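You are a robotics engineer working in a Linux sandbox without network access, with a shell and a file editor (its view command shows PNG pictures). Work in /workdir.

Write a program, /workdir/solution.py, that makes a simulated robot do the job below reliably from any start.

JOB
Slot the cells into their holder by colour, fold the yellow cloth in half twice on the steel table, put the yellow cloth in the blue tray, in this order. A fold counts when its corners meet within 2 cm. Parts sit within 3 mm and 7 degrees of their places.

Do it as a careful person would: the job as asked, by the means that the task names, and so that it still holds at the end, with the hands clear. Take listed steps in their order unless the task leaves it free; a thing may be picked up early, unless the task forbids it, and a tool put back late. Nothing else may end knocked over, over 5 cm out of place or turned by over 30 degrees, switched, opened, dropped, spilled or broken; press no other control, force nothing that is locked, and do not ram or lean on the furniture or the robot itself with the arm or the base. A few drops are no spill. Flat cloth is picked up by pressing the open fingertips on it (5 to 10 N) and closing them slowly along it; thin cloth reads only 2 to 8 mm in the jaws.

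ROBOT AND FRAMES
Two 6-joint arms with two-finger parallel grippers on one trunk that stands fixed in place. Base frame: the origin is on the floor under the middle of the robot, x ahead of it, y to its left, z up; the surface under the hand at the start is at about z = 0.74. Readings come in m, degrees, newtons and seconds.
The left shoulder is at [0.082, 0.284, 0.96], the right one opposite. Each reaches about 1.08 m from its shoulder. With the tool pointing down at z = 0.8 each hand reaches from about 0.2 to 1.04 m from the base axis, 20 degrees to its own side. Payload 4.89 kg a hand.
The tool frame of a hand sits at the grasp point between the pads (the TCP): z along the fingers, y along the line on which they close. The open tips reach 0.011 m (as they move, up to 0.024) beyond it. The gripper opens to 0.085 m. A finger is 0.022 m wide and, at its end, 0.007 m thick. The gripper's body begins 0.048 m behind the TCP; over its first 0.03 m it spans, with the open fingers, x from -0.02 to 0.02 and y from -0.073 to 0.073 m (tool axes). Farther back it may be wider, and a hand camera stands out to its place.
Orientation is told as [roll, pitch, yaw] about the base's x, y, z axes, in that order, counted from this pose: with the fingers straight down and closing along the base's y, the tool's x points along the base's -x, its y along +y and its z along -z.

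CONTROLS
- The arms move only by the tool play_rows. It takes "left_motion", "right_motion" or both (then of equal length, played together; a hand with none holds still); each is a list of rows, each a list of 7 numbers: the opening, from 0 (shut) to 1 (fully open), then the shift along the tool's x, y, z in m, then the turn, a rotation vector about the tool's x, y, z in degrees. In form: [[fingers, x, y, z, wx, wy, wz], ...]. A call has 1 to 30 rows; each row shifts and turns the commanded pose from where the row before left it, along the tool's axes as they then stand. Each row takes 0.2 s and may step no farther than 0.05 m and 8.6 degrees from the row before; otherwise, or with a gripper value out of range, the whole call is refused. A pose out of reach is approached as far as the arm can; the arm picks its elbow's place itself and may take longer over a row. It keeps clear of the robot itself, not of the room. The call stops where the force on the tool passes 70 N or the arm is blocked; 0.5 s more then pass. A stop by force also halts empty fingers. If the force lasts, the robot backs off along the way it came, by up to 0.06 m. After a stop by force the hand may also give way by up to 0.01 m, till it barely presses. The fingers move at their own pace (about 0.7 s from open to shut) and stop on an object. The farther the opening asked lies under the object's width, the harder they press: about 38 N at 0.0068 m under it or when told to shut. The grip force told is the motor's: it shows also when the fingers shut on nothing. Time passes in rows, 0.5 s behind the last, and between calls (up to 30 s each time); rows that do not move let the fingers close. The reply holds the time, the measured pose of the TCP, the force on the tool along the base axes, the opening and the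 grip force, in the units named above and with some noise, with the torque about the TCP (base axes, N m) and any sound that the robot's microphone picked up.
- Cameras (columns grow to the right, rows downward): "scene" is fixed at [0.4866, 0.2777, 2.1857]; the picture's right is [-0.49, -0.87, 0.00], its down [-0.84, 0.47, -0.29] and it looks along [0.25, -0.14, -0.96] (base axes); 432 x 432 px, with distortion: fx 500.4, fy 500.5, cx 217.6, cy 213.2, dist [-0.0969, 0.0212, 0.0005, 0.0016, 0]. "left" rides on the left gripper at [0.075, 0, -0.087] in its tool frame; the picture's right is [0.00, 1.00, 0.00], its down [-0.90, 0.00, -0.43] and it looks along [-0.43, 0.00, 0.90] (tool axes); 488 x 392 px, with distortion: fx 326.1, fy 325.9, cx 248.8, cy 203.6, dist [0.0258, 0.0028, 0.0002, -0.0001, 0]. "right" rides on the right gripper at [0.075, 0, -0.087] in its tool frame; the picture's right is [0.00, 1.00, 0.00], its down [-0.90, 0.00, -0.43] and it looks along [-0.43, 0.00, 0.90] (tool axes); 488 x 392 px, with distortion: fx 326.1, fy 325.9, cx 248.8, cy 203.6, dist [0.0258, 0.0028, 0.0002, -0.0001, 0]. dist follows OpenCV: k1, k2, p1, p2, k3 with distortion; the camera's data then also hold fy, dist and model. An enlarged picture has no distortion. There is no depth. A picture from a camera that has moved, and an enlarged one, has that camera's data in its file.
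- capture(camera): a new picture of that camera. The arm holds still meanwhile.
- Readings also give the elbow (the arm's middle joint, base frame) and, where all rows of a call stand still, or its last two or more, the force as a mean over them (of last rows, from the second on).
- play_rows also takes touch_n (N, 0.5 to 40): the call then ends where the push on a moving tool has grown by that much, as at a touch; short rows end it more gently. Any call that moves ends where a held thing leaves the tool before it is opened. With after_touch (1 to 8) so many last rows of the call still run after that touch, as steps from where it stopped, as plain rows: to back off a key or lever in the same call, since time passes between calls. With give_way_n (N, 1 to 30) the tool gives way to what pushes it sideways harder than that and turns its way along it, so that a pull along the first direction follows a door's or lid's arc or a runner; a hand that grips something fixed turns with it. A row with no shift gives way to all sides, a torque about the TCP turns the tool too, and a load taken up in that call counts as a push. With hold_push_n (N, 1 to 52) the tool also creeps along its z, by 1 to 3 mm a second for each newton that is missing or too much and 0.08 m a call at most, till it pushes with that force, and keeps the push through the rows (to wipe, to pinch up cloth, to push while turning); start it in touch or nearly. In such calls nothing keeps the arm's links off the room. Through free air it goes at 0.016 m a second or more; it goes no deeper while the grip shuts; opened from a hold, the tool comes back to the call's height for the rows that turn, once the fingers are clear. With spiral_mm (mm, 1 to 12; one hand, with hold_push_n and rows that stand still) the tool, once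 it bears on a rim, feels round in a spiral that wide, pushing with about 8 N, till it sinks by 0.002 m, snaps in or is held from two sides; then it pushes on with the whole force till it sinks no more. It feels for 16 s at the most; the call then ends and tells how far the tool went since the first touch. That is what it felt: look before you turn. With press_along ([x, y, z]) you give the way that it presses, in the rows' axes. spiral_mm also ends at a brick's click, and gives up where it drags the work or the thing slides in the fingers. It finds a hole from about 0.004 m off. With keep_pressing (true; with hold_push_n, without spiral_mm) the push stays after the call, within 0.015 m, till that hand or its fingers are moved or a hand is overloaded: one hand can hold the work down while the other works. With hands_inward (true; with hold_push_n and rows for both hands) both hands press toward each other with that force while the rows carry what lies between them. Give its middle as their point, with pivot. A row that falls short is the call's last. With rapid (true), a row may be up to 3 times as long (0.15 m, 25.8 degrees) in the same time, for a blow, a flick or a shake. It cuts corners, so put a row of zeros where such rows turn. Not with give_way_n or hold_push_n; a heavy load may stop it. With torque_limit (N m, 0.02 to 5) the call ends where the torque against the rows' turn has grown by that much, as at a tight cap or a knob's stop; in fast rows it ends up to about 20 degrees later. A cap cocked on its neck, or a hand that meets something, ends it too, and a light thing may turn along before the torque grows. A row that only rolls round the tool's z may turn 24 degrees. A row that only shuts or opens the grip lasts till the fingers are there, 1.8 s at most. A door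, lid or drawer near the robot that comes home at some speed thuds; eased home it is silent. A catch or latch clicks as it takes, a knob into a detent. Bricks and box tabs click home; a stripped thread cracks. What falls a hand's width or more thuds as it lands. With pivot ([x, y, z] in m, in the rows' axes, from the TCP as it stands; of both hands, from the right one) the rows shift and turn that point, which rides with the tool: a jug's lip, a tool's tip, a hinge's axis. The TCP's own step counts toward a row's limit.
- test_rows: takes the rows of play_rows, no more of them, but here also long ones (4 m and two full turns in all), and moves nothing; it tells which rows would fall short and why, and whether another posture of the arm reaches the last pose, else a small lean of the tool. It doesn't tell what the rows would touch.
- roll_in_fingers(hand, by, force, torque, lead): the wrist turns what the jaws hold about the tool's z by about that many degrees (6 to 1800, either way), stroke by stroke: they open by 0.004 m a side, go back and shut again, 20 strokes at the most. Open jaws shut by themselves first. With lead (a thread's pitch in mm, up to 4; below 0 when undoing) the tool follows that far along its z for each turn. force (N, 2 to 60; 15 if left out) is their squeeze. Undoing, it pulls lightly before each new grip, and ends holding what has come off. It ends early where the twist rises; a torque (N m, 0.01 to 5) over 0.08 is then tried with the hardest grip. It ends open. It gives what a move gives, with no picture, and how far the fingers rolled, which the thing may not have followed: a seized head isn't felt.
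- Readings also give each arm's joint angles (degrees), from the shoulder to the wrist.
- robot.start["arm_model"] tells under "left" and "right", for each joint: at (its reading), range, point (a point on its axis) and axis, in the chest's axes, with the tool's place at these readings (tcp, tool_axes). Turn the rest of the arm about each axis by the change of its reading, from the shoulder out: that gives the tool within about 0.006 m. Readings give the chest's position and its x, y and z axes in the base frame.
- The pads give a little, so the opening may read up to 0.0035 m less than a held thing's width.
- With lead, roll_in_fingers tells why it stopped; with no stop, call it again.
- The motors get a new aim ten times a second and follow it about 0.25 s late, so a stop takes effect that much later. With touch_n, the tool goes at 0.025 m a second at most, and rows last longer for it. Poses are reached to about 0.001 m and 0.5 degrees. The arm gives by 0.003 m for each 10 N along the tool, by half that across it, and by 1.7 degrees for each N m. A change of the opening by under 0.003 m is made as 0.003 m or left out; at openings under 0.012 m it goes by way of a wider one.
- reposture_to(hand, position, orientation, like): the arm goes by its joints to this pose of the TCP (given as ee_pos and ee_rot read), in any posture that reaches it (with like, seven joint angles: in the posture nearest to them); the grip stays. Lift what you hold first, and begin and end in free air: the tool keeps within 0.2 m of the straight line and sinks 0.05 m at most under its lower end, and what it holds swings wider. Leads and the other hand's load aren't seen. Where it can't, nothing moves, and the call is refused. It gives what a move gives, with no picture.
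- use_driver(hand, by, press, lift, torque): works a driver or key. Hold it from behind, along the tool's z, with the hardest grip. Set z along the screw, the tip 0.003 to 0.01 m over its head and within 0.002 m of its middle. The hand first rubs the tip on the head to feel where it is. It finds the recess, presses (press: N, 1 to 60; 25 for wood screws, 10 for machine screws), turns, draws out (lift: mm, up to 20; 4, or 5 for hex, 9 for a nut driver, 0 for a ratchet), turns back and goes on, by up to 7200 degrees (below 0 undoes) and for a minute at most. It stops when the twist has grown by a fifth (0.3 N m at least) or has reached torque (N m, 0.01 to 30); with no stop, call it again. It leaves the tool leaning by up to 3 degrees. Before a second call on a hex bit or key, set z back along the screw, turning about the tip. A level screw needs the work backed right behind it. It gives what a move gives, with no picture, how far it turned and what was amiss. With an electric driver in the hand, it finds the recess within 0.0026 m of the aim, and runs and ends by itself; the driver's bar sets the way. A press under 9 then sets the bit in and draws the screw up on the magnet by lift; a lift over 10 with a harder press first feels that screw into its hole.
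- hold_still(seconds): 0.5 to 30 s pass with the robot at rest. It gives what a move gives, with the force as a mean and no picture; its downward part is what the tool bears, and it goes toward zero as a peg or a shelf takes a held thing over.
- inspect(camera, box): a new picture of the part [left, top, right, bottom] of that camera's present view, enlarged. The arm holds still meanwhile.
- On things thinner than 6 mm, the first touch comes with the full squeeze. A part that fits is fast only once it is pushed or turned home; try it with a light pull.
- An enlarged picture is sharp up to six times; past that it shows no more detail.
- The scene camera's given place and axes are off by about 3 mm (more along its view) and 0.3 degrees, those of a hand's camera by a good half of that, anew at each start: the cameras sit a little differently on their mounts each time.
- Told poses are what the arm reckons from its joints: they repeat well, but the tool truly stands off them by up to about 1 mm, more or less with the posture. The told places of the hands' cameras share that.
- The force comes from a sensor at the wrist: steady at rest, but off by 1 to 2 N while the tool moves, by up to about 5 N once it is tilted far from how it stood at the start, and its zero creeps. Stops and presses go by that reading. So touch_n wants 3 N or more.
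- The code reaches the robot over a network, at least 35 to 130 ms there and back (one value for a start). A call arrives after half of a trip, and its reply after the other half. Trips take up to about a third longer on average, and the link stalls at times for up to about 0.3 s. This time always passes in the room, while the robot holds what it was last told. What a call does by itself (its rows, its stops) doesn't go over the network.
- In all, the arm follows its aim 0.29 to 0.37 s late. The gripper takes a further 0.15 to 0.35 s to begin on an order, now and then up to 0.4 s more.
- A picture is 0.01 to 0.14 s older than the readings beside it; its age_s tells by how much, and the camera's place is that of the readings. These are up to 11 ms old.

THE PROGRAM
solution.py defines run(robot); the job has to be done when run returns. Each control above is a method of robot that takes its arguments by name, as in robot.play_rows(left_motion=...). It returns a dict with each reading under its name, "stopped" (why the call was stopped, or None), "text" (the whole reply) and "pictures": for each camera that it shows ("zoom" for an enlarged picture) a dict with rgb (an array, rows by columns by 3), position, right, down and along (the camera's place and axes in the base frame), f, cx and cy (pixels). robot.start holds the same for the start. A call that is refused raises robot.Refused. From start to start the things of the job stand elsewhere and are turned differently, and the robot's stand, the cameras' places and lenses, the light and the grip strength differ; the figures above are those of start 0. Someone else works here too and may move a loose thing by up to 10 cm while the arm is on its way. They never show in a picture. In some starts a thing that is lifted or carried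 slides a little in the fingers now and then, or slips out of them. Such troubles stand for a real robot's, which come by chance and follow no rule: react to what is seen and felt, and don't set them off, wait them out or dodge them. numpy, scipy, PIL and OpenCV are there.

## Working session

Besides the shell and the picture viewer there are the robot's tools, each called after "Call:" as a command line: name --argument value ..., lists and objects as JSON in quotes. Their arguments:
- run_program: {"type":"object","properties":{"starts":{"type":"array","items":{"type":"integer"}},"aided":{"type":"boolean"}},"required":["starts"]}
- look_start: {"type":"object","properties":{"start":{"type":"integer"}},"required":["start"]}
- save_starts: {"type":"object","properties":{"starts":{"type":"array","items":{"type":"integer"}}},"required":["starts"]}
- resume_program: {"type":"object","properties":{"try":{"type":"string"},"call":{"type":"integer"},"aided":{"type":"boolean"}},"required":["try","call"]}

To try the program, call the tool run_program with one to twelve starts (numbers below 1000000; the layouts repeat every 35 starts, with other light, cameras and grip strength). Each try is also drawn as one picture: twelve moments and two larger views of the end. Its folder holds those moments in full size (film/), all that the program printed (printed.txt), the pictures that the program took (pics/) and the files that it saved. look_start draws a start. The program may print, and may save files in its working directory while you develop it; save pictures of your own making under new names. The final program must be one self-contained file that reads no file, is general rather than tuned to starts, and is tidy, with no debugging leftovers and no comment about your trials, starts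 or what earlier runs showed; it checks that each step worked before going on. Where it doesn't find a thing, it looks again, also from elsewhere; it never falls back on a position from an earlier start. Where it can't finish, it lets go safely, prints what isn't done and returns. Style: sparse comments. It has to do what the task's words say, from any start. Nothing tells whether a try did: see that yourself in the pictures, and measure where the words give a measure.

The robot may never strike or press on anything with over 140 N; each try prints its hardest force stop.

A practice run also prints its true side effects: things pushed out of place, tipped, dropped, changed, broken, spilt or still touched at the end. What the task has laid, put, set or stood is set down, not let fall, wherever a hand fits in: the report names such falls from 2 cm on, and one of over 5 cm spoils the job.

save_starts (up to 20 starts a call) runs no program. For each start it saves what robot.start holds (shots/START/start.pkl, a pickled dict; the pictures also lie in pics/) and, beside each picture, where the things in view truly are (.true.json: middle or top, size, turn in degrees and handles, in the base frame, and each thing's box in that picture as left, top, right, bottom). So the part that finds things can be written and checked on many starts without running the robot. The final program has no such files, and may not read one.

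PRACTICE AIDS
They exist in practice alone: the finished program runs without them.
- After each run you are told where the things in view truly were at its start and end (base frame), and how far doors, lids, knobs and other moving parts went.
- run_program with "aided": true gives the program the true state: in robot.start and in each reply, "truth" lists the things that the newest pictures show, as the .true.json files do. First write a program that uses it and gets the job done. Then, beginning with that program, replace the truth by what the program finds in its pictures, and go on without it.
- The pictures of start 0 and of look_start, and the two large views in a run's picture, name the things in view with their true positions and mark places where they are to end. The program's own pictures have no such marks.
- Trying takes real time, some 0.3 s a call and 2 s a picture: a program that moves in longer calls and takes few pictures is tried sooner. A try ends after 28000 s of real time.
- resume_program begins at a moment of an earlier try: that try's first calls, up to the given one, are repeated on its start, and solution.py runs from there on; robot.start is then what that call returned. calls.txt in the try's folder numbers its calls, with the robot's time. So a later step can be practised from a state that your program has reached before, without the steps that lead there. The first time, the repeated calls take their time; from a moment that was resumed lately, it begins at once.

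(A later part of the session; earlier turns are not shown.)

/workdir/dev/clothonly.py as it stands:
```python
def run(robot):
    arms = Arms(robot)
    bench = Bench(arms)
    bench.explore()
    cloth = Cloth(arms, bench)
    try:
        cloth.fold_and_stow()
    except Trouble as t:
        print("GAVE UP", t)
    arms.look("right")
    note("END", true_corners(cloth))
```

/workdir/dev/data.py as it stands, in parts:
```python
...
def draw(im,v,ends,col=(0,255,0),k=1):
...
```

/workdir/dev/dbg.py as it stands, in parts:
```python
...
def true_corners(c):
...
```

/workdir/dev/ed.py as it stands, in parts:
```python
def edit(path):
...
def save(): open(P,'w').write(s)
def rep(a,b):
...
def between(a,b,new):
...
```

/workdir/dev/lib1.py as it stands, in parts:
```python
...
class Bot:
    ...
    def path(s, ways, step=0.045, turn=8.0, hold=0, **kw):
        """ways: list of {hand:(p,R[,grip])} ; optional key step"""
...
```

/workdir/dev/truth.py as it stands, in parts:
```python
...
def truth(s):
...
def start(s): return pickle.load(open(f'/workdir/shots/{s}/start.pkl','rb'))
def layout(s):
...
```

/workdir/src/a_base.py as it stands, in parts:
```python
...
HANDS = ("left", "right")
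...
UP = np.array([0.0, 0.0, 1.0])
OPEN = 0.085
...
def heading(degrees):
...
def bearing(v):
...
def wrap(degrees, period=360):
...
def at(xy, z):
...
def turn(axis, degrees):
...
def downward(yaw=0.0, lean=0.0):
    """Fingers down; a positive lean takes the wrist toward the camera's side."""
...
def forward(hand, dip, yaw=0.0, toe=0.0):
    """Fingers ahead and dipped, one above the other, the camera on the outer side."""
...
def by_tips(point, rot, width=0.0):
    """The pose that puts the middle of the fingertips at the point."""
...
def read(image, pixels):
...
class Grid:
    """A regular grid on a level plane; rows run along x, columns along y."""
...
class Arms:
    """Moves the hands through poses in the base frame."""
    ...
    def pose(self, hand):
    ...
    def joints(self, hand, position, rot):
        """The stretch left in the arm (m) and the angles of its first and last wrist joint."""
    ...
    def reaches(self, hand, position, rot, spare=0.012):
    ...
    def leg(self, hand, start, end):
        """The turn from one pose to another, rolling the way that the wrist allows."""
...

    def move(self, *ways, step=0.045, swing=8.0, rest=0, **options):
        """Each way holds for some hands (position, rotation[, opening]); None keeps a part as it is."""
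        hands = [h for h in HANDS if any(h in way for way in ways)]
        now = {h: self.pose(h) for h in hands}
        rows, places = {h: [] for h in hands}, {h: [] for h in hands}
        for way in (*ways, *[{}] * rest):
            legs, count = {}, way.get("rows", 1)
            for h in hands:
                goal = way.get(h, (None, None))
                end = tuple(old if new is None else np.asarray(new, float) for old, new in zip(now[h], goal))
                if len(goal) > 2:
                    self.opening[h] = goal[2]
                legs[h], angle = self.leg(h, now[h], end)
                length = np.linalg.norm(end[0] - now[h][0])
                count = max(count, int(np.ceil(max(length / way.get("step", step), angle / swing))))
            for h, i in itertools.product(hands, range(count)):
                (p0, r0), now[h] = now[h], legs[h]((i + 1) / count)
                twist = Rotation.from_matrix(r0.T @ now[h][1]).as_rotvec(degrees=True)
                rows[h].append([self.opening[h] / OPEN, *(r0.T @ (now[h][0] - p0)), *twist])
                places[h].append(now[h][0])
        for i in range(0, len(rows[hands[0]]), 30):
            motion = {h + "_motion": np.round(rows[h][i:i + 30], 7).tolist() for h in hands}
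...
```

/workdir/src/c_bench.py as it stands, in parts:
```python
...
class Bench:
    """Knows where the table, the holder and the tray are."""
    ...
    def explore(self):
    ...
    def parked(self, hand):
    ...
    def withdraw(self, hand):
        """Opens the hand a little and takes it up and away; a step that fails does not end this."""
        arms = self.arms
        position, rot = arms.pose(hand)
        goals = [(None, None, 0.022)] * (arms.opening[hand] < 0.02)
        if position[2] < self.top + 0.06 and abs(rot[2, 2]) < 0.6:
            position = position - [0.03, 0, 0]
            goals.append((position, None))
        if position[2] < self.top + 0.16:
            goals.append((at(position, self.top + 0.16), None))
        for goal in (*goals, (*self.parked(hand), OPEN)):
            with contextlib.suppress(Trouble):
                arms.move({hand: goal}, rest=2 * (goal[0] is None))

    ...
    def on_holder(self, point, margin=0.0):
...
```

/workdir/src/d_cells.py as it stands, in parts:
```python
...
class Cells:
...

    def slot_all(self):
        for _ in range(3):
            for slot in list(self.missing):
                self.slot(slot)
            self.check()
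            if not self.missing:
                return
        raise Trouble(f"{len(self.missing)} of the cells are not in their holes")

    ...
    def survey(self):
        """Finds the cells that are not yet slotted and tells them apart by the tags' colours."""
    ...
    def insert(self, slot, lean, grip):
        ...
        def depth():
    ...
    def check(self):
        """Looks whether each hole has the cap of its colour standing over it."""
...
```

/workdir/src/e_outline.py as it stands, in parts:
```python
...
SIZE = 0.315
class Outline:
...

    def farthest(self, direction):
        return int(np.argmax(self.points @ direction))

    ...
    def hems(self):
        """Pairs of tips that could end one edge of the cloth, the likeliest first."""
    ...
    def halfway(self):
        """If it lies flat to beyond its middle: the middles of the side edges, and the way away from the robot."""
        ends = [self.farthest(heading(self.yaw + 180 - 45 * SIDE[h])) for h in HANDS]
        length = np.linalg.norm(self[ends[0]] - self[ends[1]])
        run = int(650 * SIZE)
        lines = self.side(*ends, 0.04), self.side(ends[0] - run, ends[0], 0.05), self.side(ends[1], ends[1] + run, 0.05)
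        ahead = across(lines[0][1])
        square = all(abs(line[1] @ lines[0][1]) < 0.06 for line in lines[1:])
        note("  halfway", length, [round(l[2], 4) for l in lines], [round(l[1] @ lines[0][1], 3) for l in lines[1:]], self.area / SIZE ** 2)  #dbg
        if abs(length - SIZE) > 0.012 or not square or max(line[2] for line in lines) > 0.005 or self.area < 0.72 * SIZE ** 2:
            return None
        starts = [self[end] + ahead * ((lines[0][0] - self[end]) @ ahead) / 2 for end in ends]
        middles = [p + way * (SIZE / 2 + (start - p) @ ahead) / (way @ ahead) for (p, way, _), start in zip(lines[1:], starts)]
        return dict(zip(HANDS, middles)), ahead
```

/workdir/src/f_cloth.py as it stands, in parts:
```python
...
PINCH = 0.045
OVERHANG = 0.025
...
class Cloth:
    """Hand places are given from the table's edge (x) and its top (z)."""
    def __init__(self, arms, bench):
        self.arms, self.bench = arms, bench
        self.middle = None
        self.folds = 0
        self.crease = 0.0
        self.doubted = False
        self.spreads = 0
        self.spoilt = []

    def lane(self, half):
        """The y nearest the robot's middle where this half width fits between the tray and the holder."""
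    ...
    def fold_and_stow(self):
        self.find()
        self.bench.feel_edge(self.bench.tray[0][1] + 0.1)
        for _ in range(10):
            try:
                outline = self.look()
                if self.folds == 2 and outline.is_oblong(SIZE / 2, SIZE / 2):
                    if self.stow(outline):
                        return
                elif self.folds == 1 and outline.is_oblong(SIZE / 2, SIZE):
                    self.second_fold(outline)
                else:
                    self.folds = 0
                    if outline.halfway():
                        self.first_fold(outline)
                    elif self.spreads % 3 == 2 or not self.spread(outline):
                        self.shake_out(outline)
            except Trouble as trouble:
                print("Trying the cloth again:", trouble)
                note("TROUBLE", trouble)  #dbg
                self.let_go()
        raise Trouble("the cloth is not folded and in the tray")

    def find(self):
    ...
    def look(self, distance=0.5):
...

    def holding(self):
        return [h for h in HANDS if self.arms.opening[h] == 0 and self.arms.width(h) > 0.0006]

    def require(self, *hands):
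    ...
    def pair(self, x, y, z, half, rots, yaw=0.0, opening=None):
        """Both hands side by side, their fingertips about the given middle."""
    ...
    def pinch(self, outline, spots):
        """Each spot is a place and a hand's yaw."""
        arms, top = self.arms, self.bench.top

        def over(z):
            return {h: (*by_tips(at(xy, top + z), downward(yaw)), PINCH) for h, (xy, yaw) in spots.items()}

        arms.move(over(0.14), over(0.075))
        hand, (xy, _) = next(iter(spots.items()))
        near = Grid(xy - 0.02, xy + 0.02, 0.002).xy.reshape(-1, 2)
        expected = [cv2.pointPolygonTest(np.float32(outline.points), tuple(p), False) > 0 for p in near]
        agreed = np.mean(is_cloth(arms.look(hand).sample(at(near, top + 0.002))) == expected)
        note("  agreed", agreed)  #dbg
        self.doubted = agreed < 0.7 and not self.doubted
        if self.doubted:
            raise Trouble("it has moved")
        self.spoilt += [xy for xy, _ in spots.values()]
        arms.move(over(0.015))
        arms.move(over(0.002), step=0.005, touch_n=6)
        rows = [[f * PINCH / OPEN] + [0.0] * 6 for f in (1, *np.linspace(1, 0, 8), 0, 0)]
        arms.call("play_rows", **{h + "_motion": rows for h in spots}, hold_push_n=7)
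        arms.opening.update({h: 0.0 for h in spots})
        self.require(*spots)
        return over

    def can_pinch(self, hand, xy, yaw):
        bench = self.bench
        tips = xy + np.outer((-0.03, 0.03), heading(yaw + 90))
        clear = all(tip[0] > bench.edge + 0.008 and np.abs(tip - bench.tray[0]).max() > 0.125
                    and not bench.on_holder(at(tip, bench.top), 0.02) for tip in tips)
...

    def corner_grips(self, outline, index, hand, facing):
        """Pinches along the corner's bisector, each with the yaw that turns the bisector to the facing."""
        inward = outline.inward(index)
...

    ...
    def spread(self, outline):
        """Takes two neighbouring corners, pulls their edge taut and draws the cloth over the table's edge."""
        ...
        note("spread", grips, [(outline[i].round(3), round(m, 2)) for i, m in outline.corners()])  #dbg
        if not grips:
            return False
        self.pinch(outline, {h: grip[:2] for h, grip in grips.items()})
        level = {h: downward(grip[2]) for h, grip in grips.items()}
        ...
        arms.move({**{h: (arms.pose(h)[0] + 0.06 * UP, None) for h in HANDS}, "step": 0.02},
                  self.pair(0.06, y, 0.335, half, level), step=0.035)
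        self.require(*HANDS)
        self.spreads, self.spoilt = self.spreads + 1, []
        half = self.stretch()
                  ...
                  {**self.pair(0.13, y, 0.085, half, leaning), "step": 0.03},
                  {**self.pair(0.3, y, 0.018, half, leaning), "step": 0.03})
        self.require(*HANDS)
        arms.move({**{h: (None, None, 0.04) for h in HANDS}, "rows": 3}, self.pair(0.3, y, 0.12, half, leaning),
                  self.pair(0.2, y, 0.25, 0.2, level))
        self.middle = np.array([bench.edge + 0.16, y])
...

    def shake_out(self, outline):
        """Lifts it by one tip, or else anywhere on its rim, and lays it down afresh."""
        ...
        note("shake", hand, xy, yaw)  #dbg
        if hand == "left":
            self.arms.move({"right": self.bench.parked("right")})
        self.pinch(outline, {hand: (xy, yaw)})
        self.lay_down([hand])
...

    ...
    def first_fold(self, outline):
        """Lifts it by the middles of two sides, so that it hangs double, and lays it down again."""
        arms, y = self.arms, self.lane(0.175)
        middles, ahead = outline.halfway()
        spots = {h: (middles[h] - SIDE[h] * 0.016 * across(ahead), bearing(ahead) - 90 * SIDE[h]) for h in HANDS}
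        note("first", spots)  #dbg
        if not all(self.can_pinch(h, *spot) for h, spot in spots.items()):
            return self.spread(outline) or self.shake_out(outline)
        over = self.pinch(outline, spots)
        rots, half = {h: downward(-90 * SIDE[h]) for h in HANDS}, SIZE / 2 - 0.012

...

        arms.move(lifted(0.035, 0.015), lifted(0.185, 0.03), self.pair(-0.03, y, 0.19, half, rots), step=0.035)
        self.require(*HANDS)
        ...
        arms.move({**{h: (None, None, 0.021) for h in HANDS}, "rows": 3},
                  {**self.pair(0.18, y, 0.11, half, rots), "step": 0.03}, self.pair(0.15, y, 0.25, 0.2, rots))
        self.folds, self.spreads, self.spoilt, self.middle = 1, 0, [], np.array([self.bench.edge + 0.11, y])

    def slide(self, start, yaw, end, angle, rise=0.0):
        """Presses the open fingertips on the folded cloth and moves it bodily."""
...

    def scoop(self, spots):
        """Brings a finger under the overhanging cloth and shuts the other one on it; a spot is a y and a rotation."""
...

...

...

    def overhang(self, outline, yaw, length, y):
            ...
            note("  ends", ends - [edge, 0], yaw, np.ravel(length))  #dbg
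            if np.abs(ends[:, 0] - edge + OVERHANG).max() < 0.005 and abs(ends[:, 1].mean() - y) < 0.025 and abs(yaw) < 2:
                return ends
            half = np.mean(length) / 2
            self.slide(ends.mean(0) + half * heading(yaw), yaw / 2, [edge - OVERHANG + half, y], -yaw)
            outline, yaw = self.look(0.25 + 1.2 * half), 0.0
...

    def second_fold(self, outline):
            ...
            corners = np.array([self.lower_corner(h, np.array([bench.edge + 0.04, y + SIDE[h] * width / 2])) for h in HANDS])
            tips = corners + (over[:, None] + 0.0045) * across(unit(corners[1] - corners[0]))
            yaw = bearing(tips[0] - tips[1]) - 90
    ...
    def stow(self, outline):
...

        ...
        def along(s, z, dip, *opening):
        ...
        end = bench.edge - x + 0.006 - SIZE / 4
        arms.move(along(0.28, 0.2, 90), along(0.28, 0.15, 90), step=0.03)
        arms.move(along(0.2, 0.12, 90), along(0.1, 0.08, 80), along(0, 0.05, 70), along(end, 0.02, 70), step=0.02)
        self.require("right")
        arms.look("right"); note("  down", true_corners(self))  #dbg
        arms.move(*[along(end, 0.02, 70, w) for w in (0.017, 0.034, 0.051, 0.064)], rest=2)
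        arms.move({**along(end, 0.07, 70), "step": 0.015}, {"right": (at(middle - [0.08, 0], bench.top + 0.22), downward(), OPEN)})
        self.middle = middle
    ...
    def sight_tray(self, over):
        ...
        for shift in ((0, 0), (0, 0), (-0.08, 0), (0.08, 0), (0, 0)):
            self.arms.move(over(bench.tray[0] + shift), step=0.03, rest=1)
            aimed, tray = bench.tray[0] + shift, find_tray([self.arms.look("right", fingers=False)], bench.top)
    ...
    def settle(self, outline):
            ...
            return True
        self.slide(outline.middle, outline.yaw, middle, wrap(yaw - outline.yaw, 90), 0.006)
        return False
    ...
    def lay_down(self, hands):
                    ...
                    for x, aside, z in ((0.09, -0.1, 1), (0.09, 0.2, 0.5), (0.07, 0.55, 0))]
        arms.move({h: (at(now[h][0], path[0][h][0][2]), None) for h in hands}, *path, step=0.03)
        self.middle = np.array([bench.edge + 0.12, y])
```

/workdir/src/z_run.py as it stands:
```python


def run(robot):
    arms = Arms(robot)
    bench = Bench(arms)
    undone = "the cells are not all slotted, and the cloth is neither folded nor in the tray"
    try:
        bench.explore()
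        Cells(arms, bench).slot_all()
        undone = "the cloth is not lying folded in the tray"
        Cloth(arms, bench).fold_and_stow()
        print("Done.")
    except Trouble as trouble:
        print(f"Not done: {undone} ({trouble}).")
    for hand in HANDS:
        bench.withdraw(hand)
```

```bash
cd /workdir && python3 - <<'E'
from PIL import Image
import glob
fs=['runs/036_start21/pics/024_left.png','runs/036_start21/pics/027_left.png','runs/036_start21/pics/029_left.png']
fs+=sorted(glob.glob('runs/036_start21/pics/2[56]*_left.png'))[:3]
print(fs)
ims=[Image.open(f).convert('RGB') for f in fs]
W,H=ims[0].size
o=Image.new('RGB',(W*3,H*2))
for i,m in enumerate(ims): o.paste(m,(W*(i%3),H*(i//3)))
o.save('view/a.png')
E
```

```text
['runs/036_start21/pics/024_left.png', 'runs/036_start21/pics/027_left.png', 'runs/036_start21/pics/029_left.png', 'runs/036_start21/pics/251_left.png', 'runs/036_start21/pics/254_left.png', 'runs/036_start21/pics/256_left.png']
```

View /workdir/view/a.png

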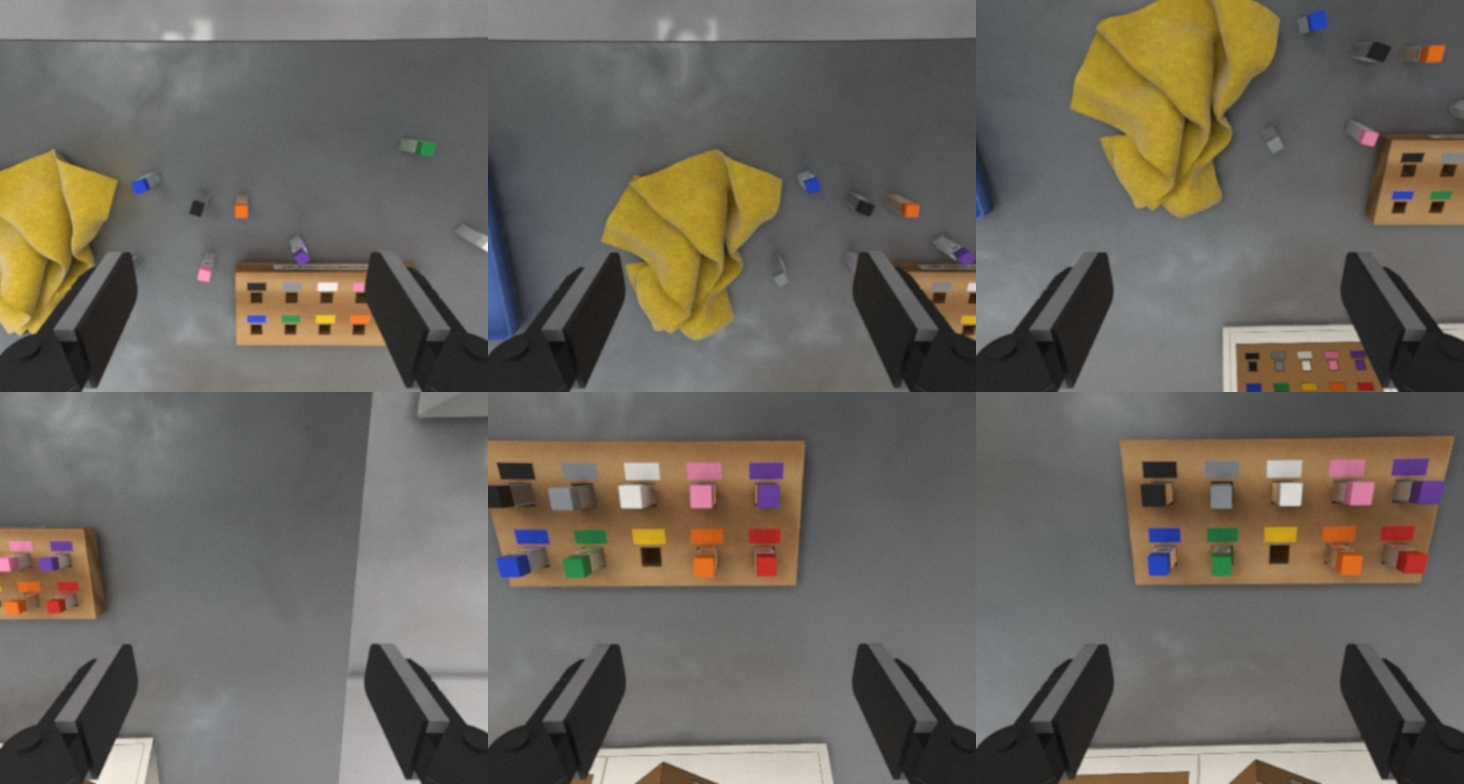

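```bash
cd /workdir && cat > dev/reach.py <<'E'
import sys; sys.path.insert(0,'/workdir')
exec(open('dev/truth.py').read())
src=''.join(open(f'src/{f}').read() for f in ('a_base.py','b_sight.py','c_bench.py','d_cells.py','e_outline.py','f_cloth.py'))
exec(src)
def note(*a): pass
class R: pass
r=R(); r.start=start(0); A=Arms(r)
def slack(h,p,rot): return round(1000*A.joints(h,np.array(p,float),rot)[0])
E
cat > /tmp/r1.py <<'E'
exec(open('dev/reach.py').read())
top=.74
for s in range(35):
    E,Y=layout(s); T=truth(s)
    c=np.array(T['yellow cloth']['own_corners']) if 'yellow cloth' in T else None
    out=[s,E,Y]
    if c is not None:
        l=c[3,:2]+[.014,-.02]; rr=c[2,:2]+[-.012,.021]
        out+=['L',[slack('left',*by_tips(at(l,top+z),downward(-135))) for z in (0,.075,.14)],'R',[slack('right',*by_tips(at(rr,top+z),downward(30))) for z in (0,.075,.14)]]
    tray=np.array([E+.207,Y-.34])
    def held(xy,z,dip,yaw): return by_tips(at(xy,top+z),forward('left',dip,yaw))
    out+=['sight',slack('right',*held(tray-[.05,0],.33,90,90))]
    for dip in (90,70):
        out+=[dip,[slack('right',*held(tray+[0,sv],z,dip,90)) for sv,z in ((.28,.2),(.26,.15),(.2,.12),(.1,.08),(0,.05))]]
    print(*out)
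E
python3 /tmp/r1.py
```

```text
0 0.68 -0.06 L [72, 63, 50] R [97, 89, 75] sight 52 90 [9, 29, 53, 81, 94] 70 [40, 58, 75, 91, 92]
1 0.58 -0.01 L [226, 216, 199] R [154, 145, 130] sight 136 90 [79, 102, 132, 170, 191] 70 [120, 140, 163, 188, 195]
2 0.68 -0.01 L [115, 107, 93] R [48, 40, 27] sight 50 90 [-9, 12, 39, 72, 91] 70 [28, 46, 67, 88, 95]
3 0.63 -0.11 L [69, 61, 48] R [85, 77, 63] sight 96 90 [70, 91, 113, 136, 144] 70 [98, 115, 130, 141, 135]
4 0.68 -0.11 L [14, 7, -6] R [56, 47, 35] sight 52 90 [24, 44, 65, 87, 94] 70 [50, 67, 81, 91, 86]
5 0.58 -0.01 L [179, 169, 154] R [72, 64, 51] sight 136 90 [79, 102, 132, 170, 191] 70 [120, 140, 163, 188, 195]
6 0.68 0.04 L [122, 113, 99] R [49, 40, 28] sight 44 90 [-29, -7, 23, 61, 86] 70 [12, 31, 55, 82, 95]
7 0.58 -0.01 L [185, 175, 160] R [189, 179, 164] sight 136 90 [79, 102, 132, 170, 191] 70 [120, 140, 163, 188, 195]
8 0.63 -0.01 L [170, 160, 145] R [179, 169, 154] sight 93 90 [35, 58, 86, 121, 141] 70 [74, 93, 115, 138, 145]
9 0.58 -0.11 L [197, 187, 171] R [236, 225, 208] sight 138 90 [115, 137, 161, 186, 194] 70 [145, 164, 179, 190, 185]
10 0.58 -0.01 L [241, 230, 213] R [235, 224, 207] sight 136 90 [79, 102, 132, 170, 191] 70 [120, 140, 163, 188, 195]
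11 0.58 0.04 L [231, 221, 204] R [181, 172, 156] sight 130 90 [57, 81, 114, 157, 185] 70 [103, 124, 150, 181, 196]
12 0.58 -0.06 L [183, 173, 157] R [236, 226, 209] sight 139 90 [98, 121, 148, 180, 195] 70 [134, 153, 173, 191, 192]
13 0.63 -0.06 L [139, 130, 115] R [168, 159, 143] sight 96 90 [54, 75, 101, 130, 144] 70 [87, 106, 124, 141, 142]
14 0.58 0.04 L [233, 222, 205] R [198, 188, 172] sight 130 90 [57, 81, 114, 157, 185] 70 [103, 124, 150, 181, 196]
15 0.58 -0.06 L [197, 187, 172] R [203, 193, 177] sight 139 90 [98, 121, 148, 180, 195] 70 [134, 153, 173, 191, 192]
16 0.58 0.04 L [192, 182, 166] R [169, 159, 144] sight 130 90 [57, 81, 114, 157, 185] 70 [103, 124, 150, 181, 196]
17 0.58 -0.06 L [131, 122, 107] R [192, 182, 167] sight 139 90 [98, 121, 148, 180, 195] 70 [134, 153, 173, 191, 192]
18 0.63 -0.16 L [51, 43, 30] R [138, 129, 115] sight 92 90 [83, 103, 122, 139, 140] 70 [105, 122, 133, 137, 125]
19 0.68 0.04 L [133, 124, 109] R [15, 7, -5] sight 44 90 [-29, -7, 23, 61, 86] 70 [12, 31, 55, 82, 95]
20 0.63 0.04 L [223, 212, 196] R [56, 47, 34] sight 88 90 [14, 37, 69, 109, 135] 70 [58, 78, 103, 132, 145]
21 0.58 -0.06 L [148, 139, 124] R [168, 159, 144] sight 139 90 [98, 121, 148, 180, 195] 70 [134, 153, 173, 191, 192]
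22 0.58 -0.11 L [152, 142, 128] R [175, 165, 150] sight 138 90 [115, 137, 161, 186, 194] 70 [145, 164, 179, 190, 185]
23 0.63 -0.06 L [108, 99, 85] R [181, 171, 156] sight 96 90 [54, 75, 101, 130, 144] 70 [87, 106, 124, 141, 142]
24 0.68 -0.06 L [89, 80, 67] R [19, 11, -1] sight 52 90 [9, 29, 53, 81, 94] 70 [40, 58, 75, 91, 92]
25 0.58 -0.06 L [150, 141, 126] R [155, 146, 131] sight 139 90 [98, 121, 148, 180, 195] 70 [134, 153, 173, 191, 192]
26 0.68 -0.11 L [52, 43, 31] R [164, 154, 139] sight 52 90 [24, 44, 65, 87, 94] 70 [50, 67, 81, 91, 86]
27 0.58 -0.01 L [144, 135, 121] R [90, 81, 68] sight 136 90 [79, 102, 132, 170, 191] 70 [120, 140, 163, 188, 195]
28 0.63 -0.06 L [164, 154, 139] R [184, 174, 158] sight 96 90 [54, 75, 101, 130, 144] 70 [87, 106, 124, 141, 142]
29 0.58 -0.06 L [174, 164, 149] R [222, 212, 195] sight 139 90 [98, 121, 148, 180, 195] 70 [134, 153, 173, 191, 192]
30 0.58 -0.01 L [275, 263, 245] R [171, 162, 147] sight 136 90 [79, 102, 132, 170, 191] 70 [120, 140, 163, 188, 195]
31 0.58 -0.11 L [109, 100, 86] R [187, 177, 161] sight 138 90 [115, 137, 161, 186, 194] 70 [145, 164, 179, 190, 185]
32 0.58 -0.01 L [204, 193, 178] R [173, 164, 148] sight 136 90 [79, 102, 132, 170, 191] 70 [120, 140, 163, 188, 195]
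33 0.63 -0.01 L [140, 130, 116] R [88, 80, 66] sight 93 90 [35, 58, 86, 121, 141] 70 [74, 93, 115, 138, 145]
34 0.68 -0.06 L [110, 101, 88] R [124, 115, 101] sight 52 90 [9, 29, 53, 81, 94] 70 [40, 58, 75, 91, 92]
```

```bash
cd /workdir && cp -r src /tmp/src_036 && cat dev/ed.py && cat > /tmp/e1.py <<'E'
exec(open('dev/ed.py').read())
edit('src/a_base.py')
rep('''    def move(self, *ways, step=0.045, swing=8.0, rest=0, **options):
        """Each way holds for some hands (position, rotation[, opening]); None keeps a part as it is."""
''','''    def drawn_in(self, poses):
        """The poses, brought back toward the robot till the arms are long enough for all of them."""
        for back in np.arange(0, 0.3, 0.004):
            nearer = {h: (position - [back, 0, 0], rot) for h, (position, rot) in poses.items()}
            if all(self.joints(h, *pose)[0] > 0.01 for h, pose in nearer.items()):
                return nearer
        return poses

    def move(self, *ways, step=0.045, swing=8.0, rest=0, roughly=False, **options):
        """Each way holds for some hands (position, rotation[, opening]); None keeps a part as it is."""
''')
rep('''            legs, count = {}, way.get("rows", 1)
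            for h in hands:
                goal = way.get(h, (None, None))
                end = tuple(old if new is None else np.asarray(new, float) for old, new in zip(now[h], goal))
                if len(goal) > 2:
                    self.opening[h] = goal[2]
                legs[h], angle = self.leg(h, now[h], end)
''','''            ends, legs, count = {}, {}, way.get("rows", 1)
            for h in hands:
                goal = way.get(h, (None, None))
                ends[h] = tuple(old if new is None else np.asarray(new, float) for old, new in zip(now[h], goal))
                if len(goal) > 2:
                    self.opening[h] = goal[2]
            for h, end in (self.drawn_in(ends) if roughly else ends).items():
                legs[h], angle = self.leg(h, now[h], end)
''')
save()

edit('src/c_bench.py')
rep('''                arms.move({hand: goal}, rest=2 * (goal[0] is None))''','''                arms.move({hand: goal}, rest=2 * (goal[0] is None), roughly=goal[0] is not None)''')
save()

edit('src/d_cells.py')
rep('''    def slot_all(self):
        for _ in range(3):
            for slot in list(self.missing):
                self.slot(slot)
            self.check()
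            if not self.missing:
                return
''','''    def slot_all(self, cloth):
        """If a cell is nowhere to be seen, the cloth is drawn aside."""
        for shift in ((0, -0.07), (-0.08, 0.02), (0.09, 0), None):
            for slot in list(self.missing):
                self.slot(slot)
            self.check()
            if not self.missing:
                return
            self.survey()
            if shift and not set(self.missing) <= set(self.seen):
                cloth.draw_aside(np.array(shift))
''')
save()

edit('src/e_outline.py')
rep("(SIZE / 2 + (start - p) @ ahead)","(SIZE / 2 - 0.003 + (start - p) @ ahead)")
save()

edit('src/f_cloth.py')
rep("for _ in range(10):\n            try:","for _ in range(16):\n            try:")
rep('''                    self.folds = 0
                    if outline.halfway():
                        self.first_fold(outline)
                    elif self.spreads % 3 == 2 or not self.spread(outline):
                        self.shake_out(outline)
''','''                    self.folds = 0
                    if not (self.first_fold(outline) or self.spread(outline) or self.bring_near(outline)):
                        self.shake_out(outline)
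''')
rep("arms.move(over(0.14), over(0.075))","arms.move(over(0.14), over(0.075), roughly=True)")
between("    def can_pinch(self","    def corner_grips",'''    def can_press(self, hand, xy, yaw, width=PINCH):
        """Whether the fingertips reach the spot and keep off the table's edge, the holder and the tray's rim."""
        bench = self.bench
        tips = xy + np.outer(np.linspace(-1, 1, 5) * (width / 2 + 0.007), heading(yaw + 90))
        clear = all(tip[0] > bench.edge - 0.002 and not 0.09 < np.abs(tip - bench.tray[0]).max() < 0.125
                    and not bench.on_holder(at(tip, bench.top), 0.013) for tip in tips)
        return clear and self.arms.reaches(hand, *by_tips(at(xy, bench.top), downward(yaw), width), spare=0.003)

    def can_pinch(self, hand, xy, yaw):
        return self.can_press(hand, xy, yaw) and sum(np.linalg.norm(xy - old) < 0.012 for old in self.spoilt) < 2

''')
rep('''        if not grips:
            return False
        self.pinch(outline''','''        if not grips or self.spreads == 3:
            return False
        self.pinch(outline''')
rep('''self.pair(0.06, y, 0.335, half, level), step=0.035)
        self.require(*HANDS)
''','''self.pair(0.06, y, 0.335, half, level), step=0.035, roughly=True)
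        self.require(*HANDS)
        far = 0.28 if min(map(arms.width, HANDS)) > 0.0017 else 0.3
''')
rep('''                  {**self.pair(0.3, y, 0.018, half, leaning), "step": 0.03})''','''                  {**self.pair(far, y, 0.018, half, leaning), "step": 0.03}, roughly=True)''')
rep('''self.pair(0.3, y, 0.12, half, leaning),
                  self.pair(0.2, y, 0.25, 0.2, level))''','''self.pair(far, y, 0.12, half, leaning),
                  self.pair(0.15, y, 0.25, 0.2, level), roughly=True)''')
rep('''    def shake_out(self, outline):''','''    def draw(self, outline, shift, angle=0.0):
        """Slides it as it lies, by the broadest part that a hand can press on."""
        spots = Grid(outline.middle - 0.15, outline.middle + 0.15, 0.01).xy.reshape(-1, 2)
        for xy, hand in itertools.product(sorted(spots, key=outline.depth, reverse=True), HANDS[::-1]):
            end = outline.middle + shift + turn("z", angle)[:2, :2] @ (xy - outline.middle)
            yaw = 90 - angle / 2
            if outline.depth(xy) > 0.02 and self.can_press(hand, xy, yaw, OPEN) and self.can_press(hand, end, yaw + angle, OPEN):
                self.slide(hand, xy, yaw, end, angle)
                self.bench.withdraw(hand)
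                self.middle, self.spoilt = outline.middle + shift, []
                return True
        return False

    def draw_aside(self, shift):
        with contextlib.suppress(Trouble):
            self.find()
            self.draw(self.look(), shift)
        self.bench.withdraw("right")

    def bring_near(self, outline):
        """Slides it to where both hands reach it, with its likeliest edge turned to the robot."""
        shift = np.array([self.bench.edge + 0.16, self.lane(0.175)]) - outline.middle
        angle = next((wrap(90 - bearing(outline[a] - outline[b]), 180) for a, b in outline.hems()), 0.0)
        in_tray = np.abs(outline.middle - self.bench.tray[0]).max() < 0.15
        note("bring", shift, angle)  #dbg
        return (np.linalg.norm(shift) > 0.04 or abs(angle) > 30) and not in_tray and self.draw(outline, shift, angle)

    def shake_out(self, outline):''')
rep('''        if hand == "left":
            self.arms.move({"right": self.bench.parked("right")})
        self.pinch(outline, {hand''','''        self.make_room(hand)
        self.pinch(outline, {hand''')
rep('''    def holding(self):''','''    def make_room(self, hand):
        if hand == "left":
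            self.arms.move({"right": self.bench.parked("right")})

    def holding(self):''')
rep('''        middles, ahead = outline.halfway()
''','''        middles, ahead = outline.halfway()
        if not middles:
            return False
''')
rep('''            return self.spread(outline) or self.shake_out(outline)
''','''            return False
''')
rep("self.pair(-0.03, y, 0.19, half, rots), step=0.035)","self.pair(-0.03, y, 0.19, half, rots), step=0.035, roughly=True)")
rep('''"step": 0.03}, self.pair(0.15, y, 0.25, 0.2, rots))
        self.folds, self.spreads, self.spoilt, self.middle = 1, 0, [], np.array([self.bench.edge + 0.11, y])
''','''"step": 0.03}, self.pair(0.15, y, 0.25, 0.2, rots), roughly=True)
        self.folds, self.spreads, self.spoilt, self.middle = 1, 0, [], np.array([self.bench.edge + 0.11, y])
        return True
''')
between("    def slide(self","    def scoop",'''    def slide(self, hand, start, yaw, end, angle):
        """Presses the open fingertips on the cloth and moves it bodily."""
        arms, z = self.arms, self.bench.top
        note("slide", hand, start, yaw, end, angle)  #dbg
        self.make_room(hand)
        arms.move({hand: (at(start, z + 0.13), downward(yaw), OPEN)}, {hand: (at(start, z + 0.07), None)}, roughly=True)
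        arms.move({hand: (at(start, z + 0.017), None)}, step=0.005, touch_n=4)
        arms.move({hand: (None, None), "rows": 3}, hold_push_n=4)
        arms.move({hand: (at(end, arms.pose(hand)[0][2]), downward(yaw + angle * 1.02))}, step=0.015, swing=5, hold_push_n=4)
        arms.move({hand: (at(end, z + 0.07), None)}, step=0.03, roughly=True)
        self.middle, self.crease = np.array(end), self.crease + angle

''')
rep('''            if np.abs(ends[:, 0] - edge + OVERHANG).max() < 0.005 and abs(ends[:, 1].mean() - y) < 0.025 and abs(yaw) < 2:
''','''            off = ends[:, 0] - edge + OVERHANG
            if abs(off.mean()) < 0.005 and np.abs(off).max() < 0.009 and abs(ends[:, 1].mean() - y) < 0.025 and abs(yaw) < 3:
''')
rep("self.slide(ends.mean(0) + half",'self.slide("right", ends.mean(0) + half')
rep("(over[:, None] + 0.0045)","(over[:, None] + 0.0015)")
rep('''        arms.move(along(0.28, 0.2, 90), along(0.28, 0.15, 90), step=0.03)
        arms.move(along(0.2, 0.12, 90), along(0.1, 0.08, 80), along(0, 0.05, 70), along(end, 0.02, 70), step=0.02)
''','''        arms.move(along(0.27, 0.2, 75), along(0.27, 0.15, 75), step=0.03, roughly=True)
        arms.move(along(0.2, 0.12, 75), along(0.1, 0.08, 75), along(0, 0.05, 70), along(end, 0.02, 70), step=0.02, roughly=True)
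''')
rep('''{"right": (at(middle - [0.08, 0], bench.top + 0.22), downward(), OPEN)})''','''{"right": (at(middle - [0.08, 0], bench.top + 0.22), downward(), OPEN)},
                  roughly=True)''')
rep("self.arms.move(over(bench.tray[0] + shift), step=0.03, rest=1)","self.arms.move(over(bench.tray[0] + shift), step=0.03, rest=1, roughly=True)")
rep('''self.slide(outline.middle, outline.yaw, middle, wrap(yaw - outline.yaw, 90), 0.006)''','''self.slide("right", outline.middle, outline.yaw, middle, wrap(yaw - outline.yaw, 90))''')
rep("*path, step=0.03)","*path, step=0.03, roughly=True)")
rep('''        expected = [cv2.pointPolygonTest(np.float32(outline.points), tuple(p), False) > 0 for p in near]
''','''        expected = [outline.depth(p) > 0 for p in near]
''')
save()

edit('src/e_outline.py')
rep('''    def farthest(self''','''    def depth(self, xy):
        return cv2.pointPolygonTest(np.float32(self.points), (float(xy[0]), float(xy[1])), True)

    def farthest(self''')
rep('''self.area < 0.72 * SIZE ** 2:
            return None''','''self.area < 0.72 * SIZE ** 2:
            return None, None''')
save()

edit('src/z_run.py')
rep('''    bench = Bench(arms)
''','''    bench = Bench(arms)
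    cloth = Cloth(arms, bench)
''')
rep("slot_all()","slot_all(cloth)")
rep("Cloth(arms, bench).fold_and_stow()","cloth.fold_and_stow()")
save()
E
python3 /tmp/e1.py && cat > dev/full.py <<'E'

def run(robot):
    arms = Arms(robot)
    bench = Bench(arms)
    cloth = Cloth(arms, bench)
    bench.explore()
    try:
        Cells(arms, bench).slot_all(cloth)
    except Trouble as t:
        print("GAVE UP", t)
    note("CELLS DONE")
    try:
        cloth.fold_and_stow()
    except Trouble as t:
        print("GAVE UP", t)
    arms.look("right")
    note("END", true_corners(cloth))
    for hand in HANDS:
        bench.withdraw(hand)
E
./build.sh dev/full.py; nproc
```

```text
def edit(path):
    global s,P
    P=path; s=open(path).read()
def save(): open(P,'w').write(s)
def rep(a,b):
    global s
    assert s.count(a)==1,(s.count(a),a)
    s=s.replace(a,b)
def between(a,b,new):
    global s
    i=s.index(a); j=s.index(b,i) if b else len(s)
    s=s[:i]+new+s[j:]
1542 solution.py
2
```

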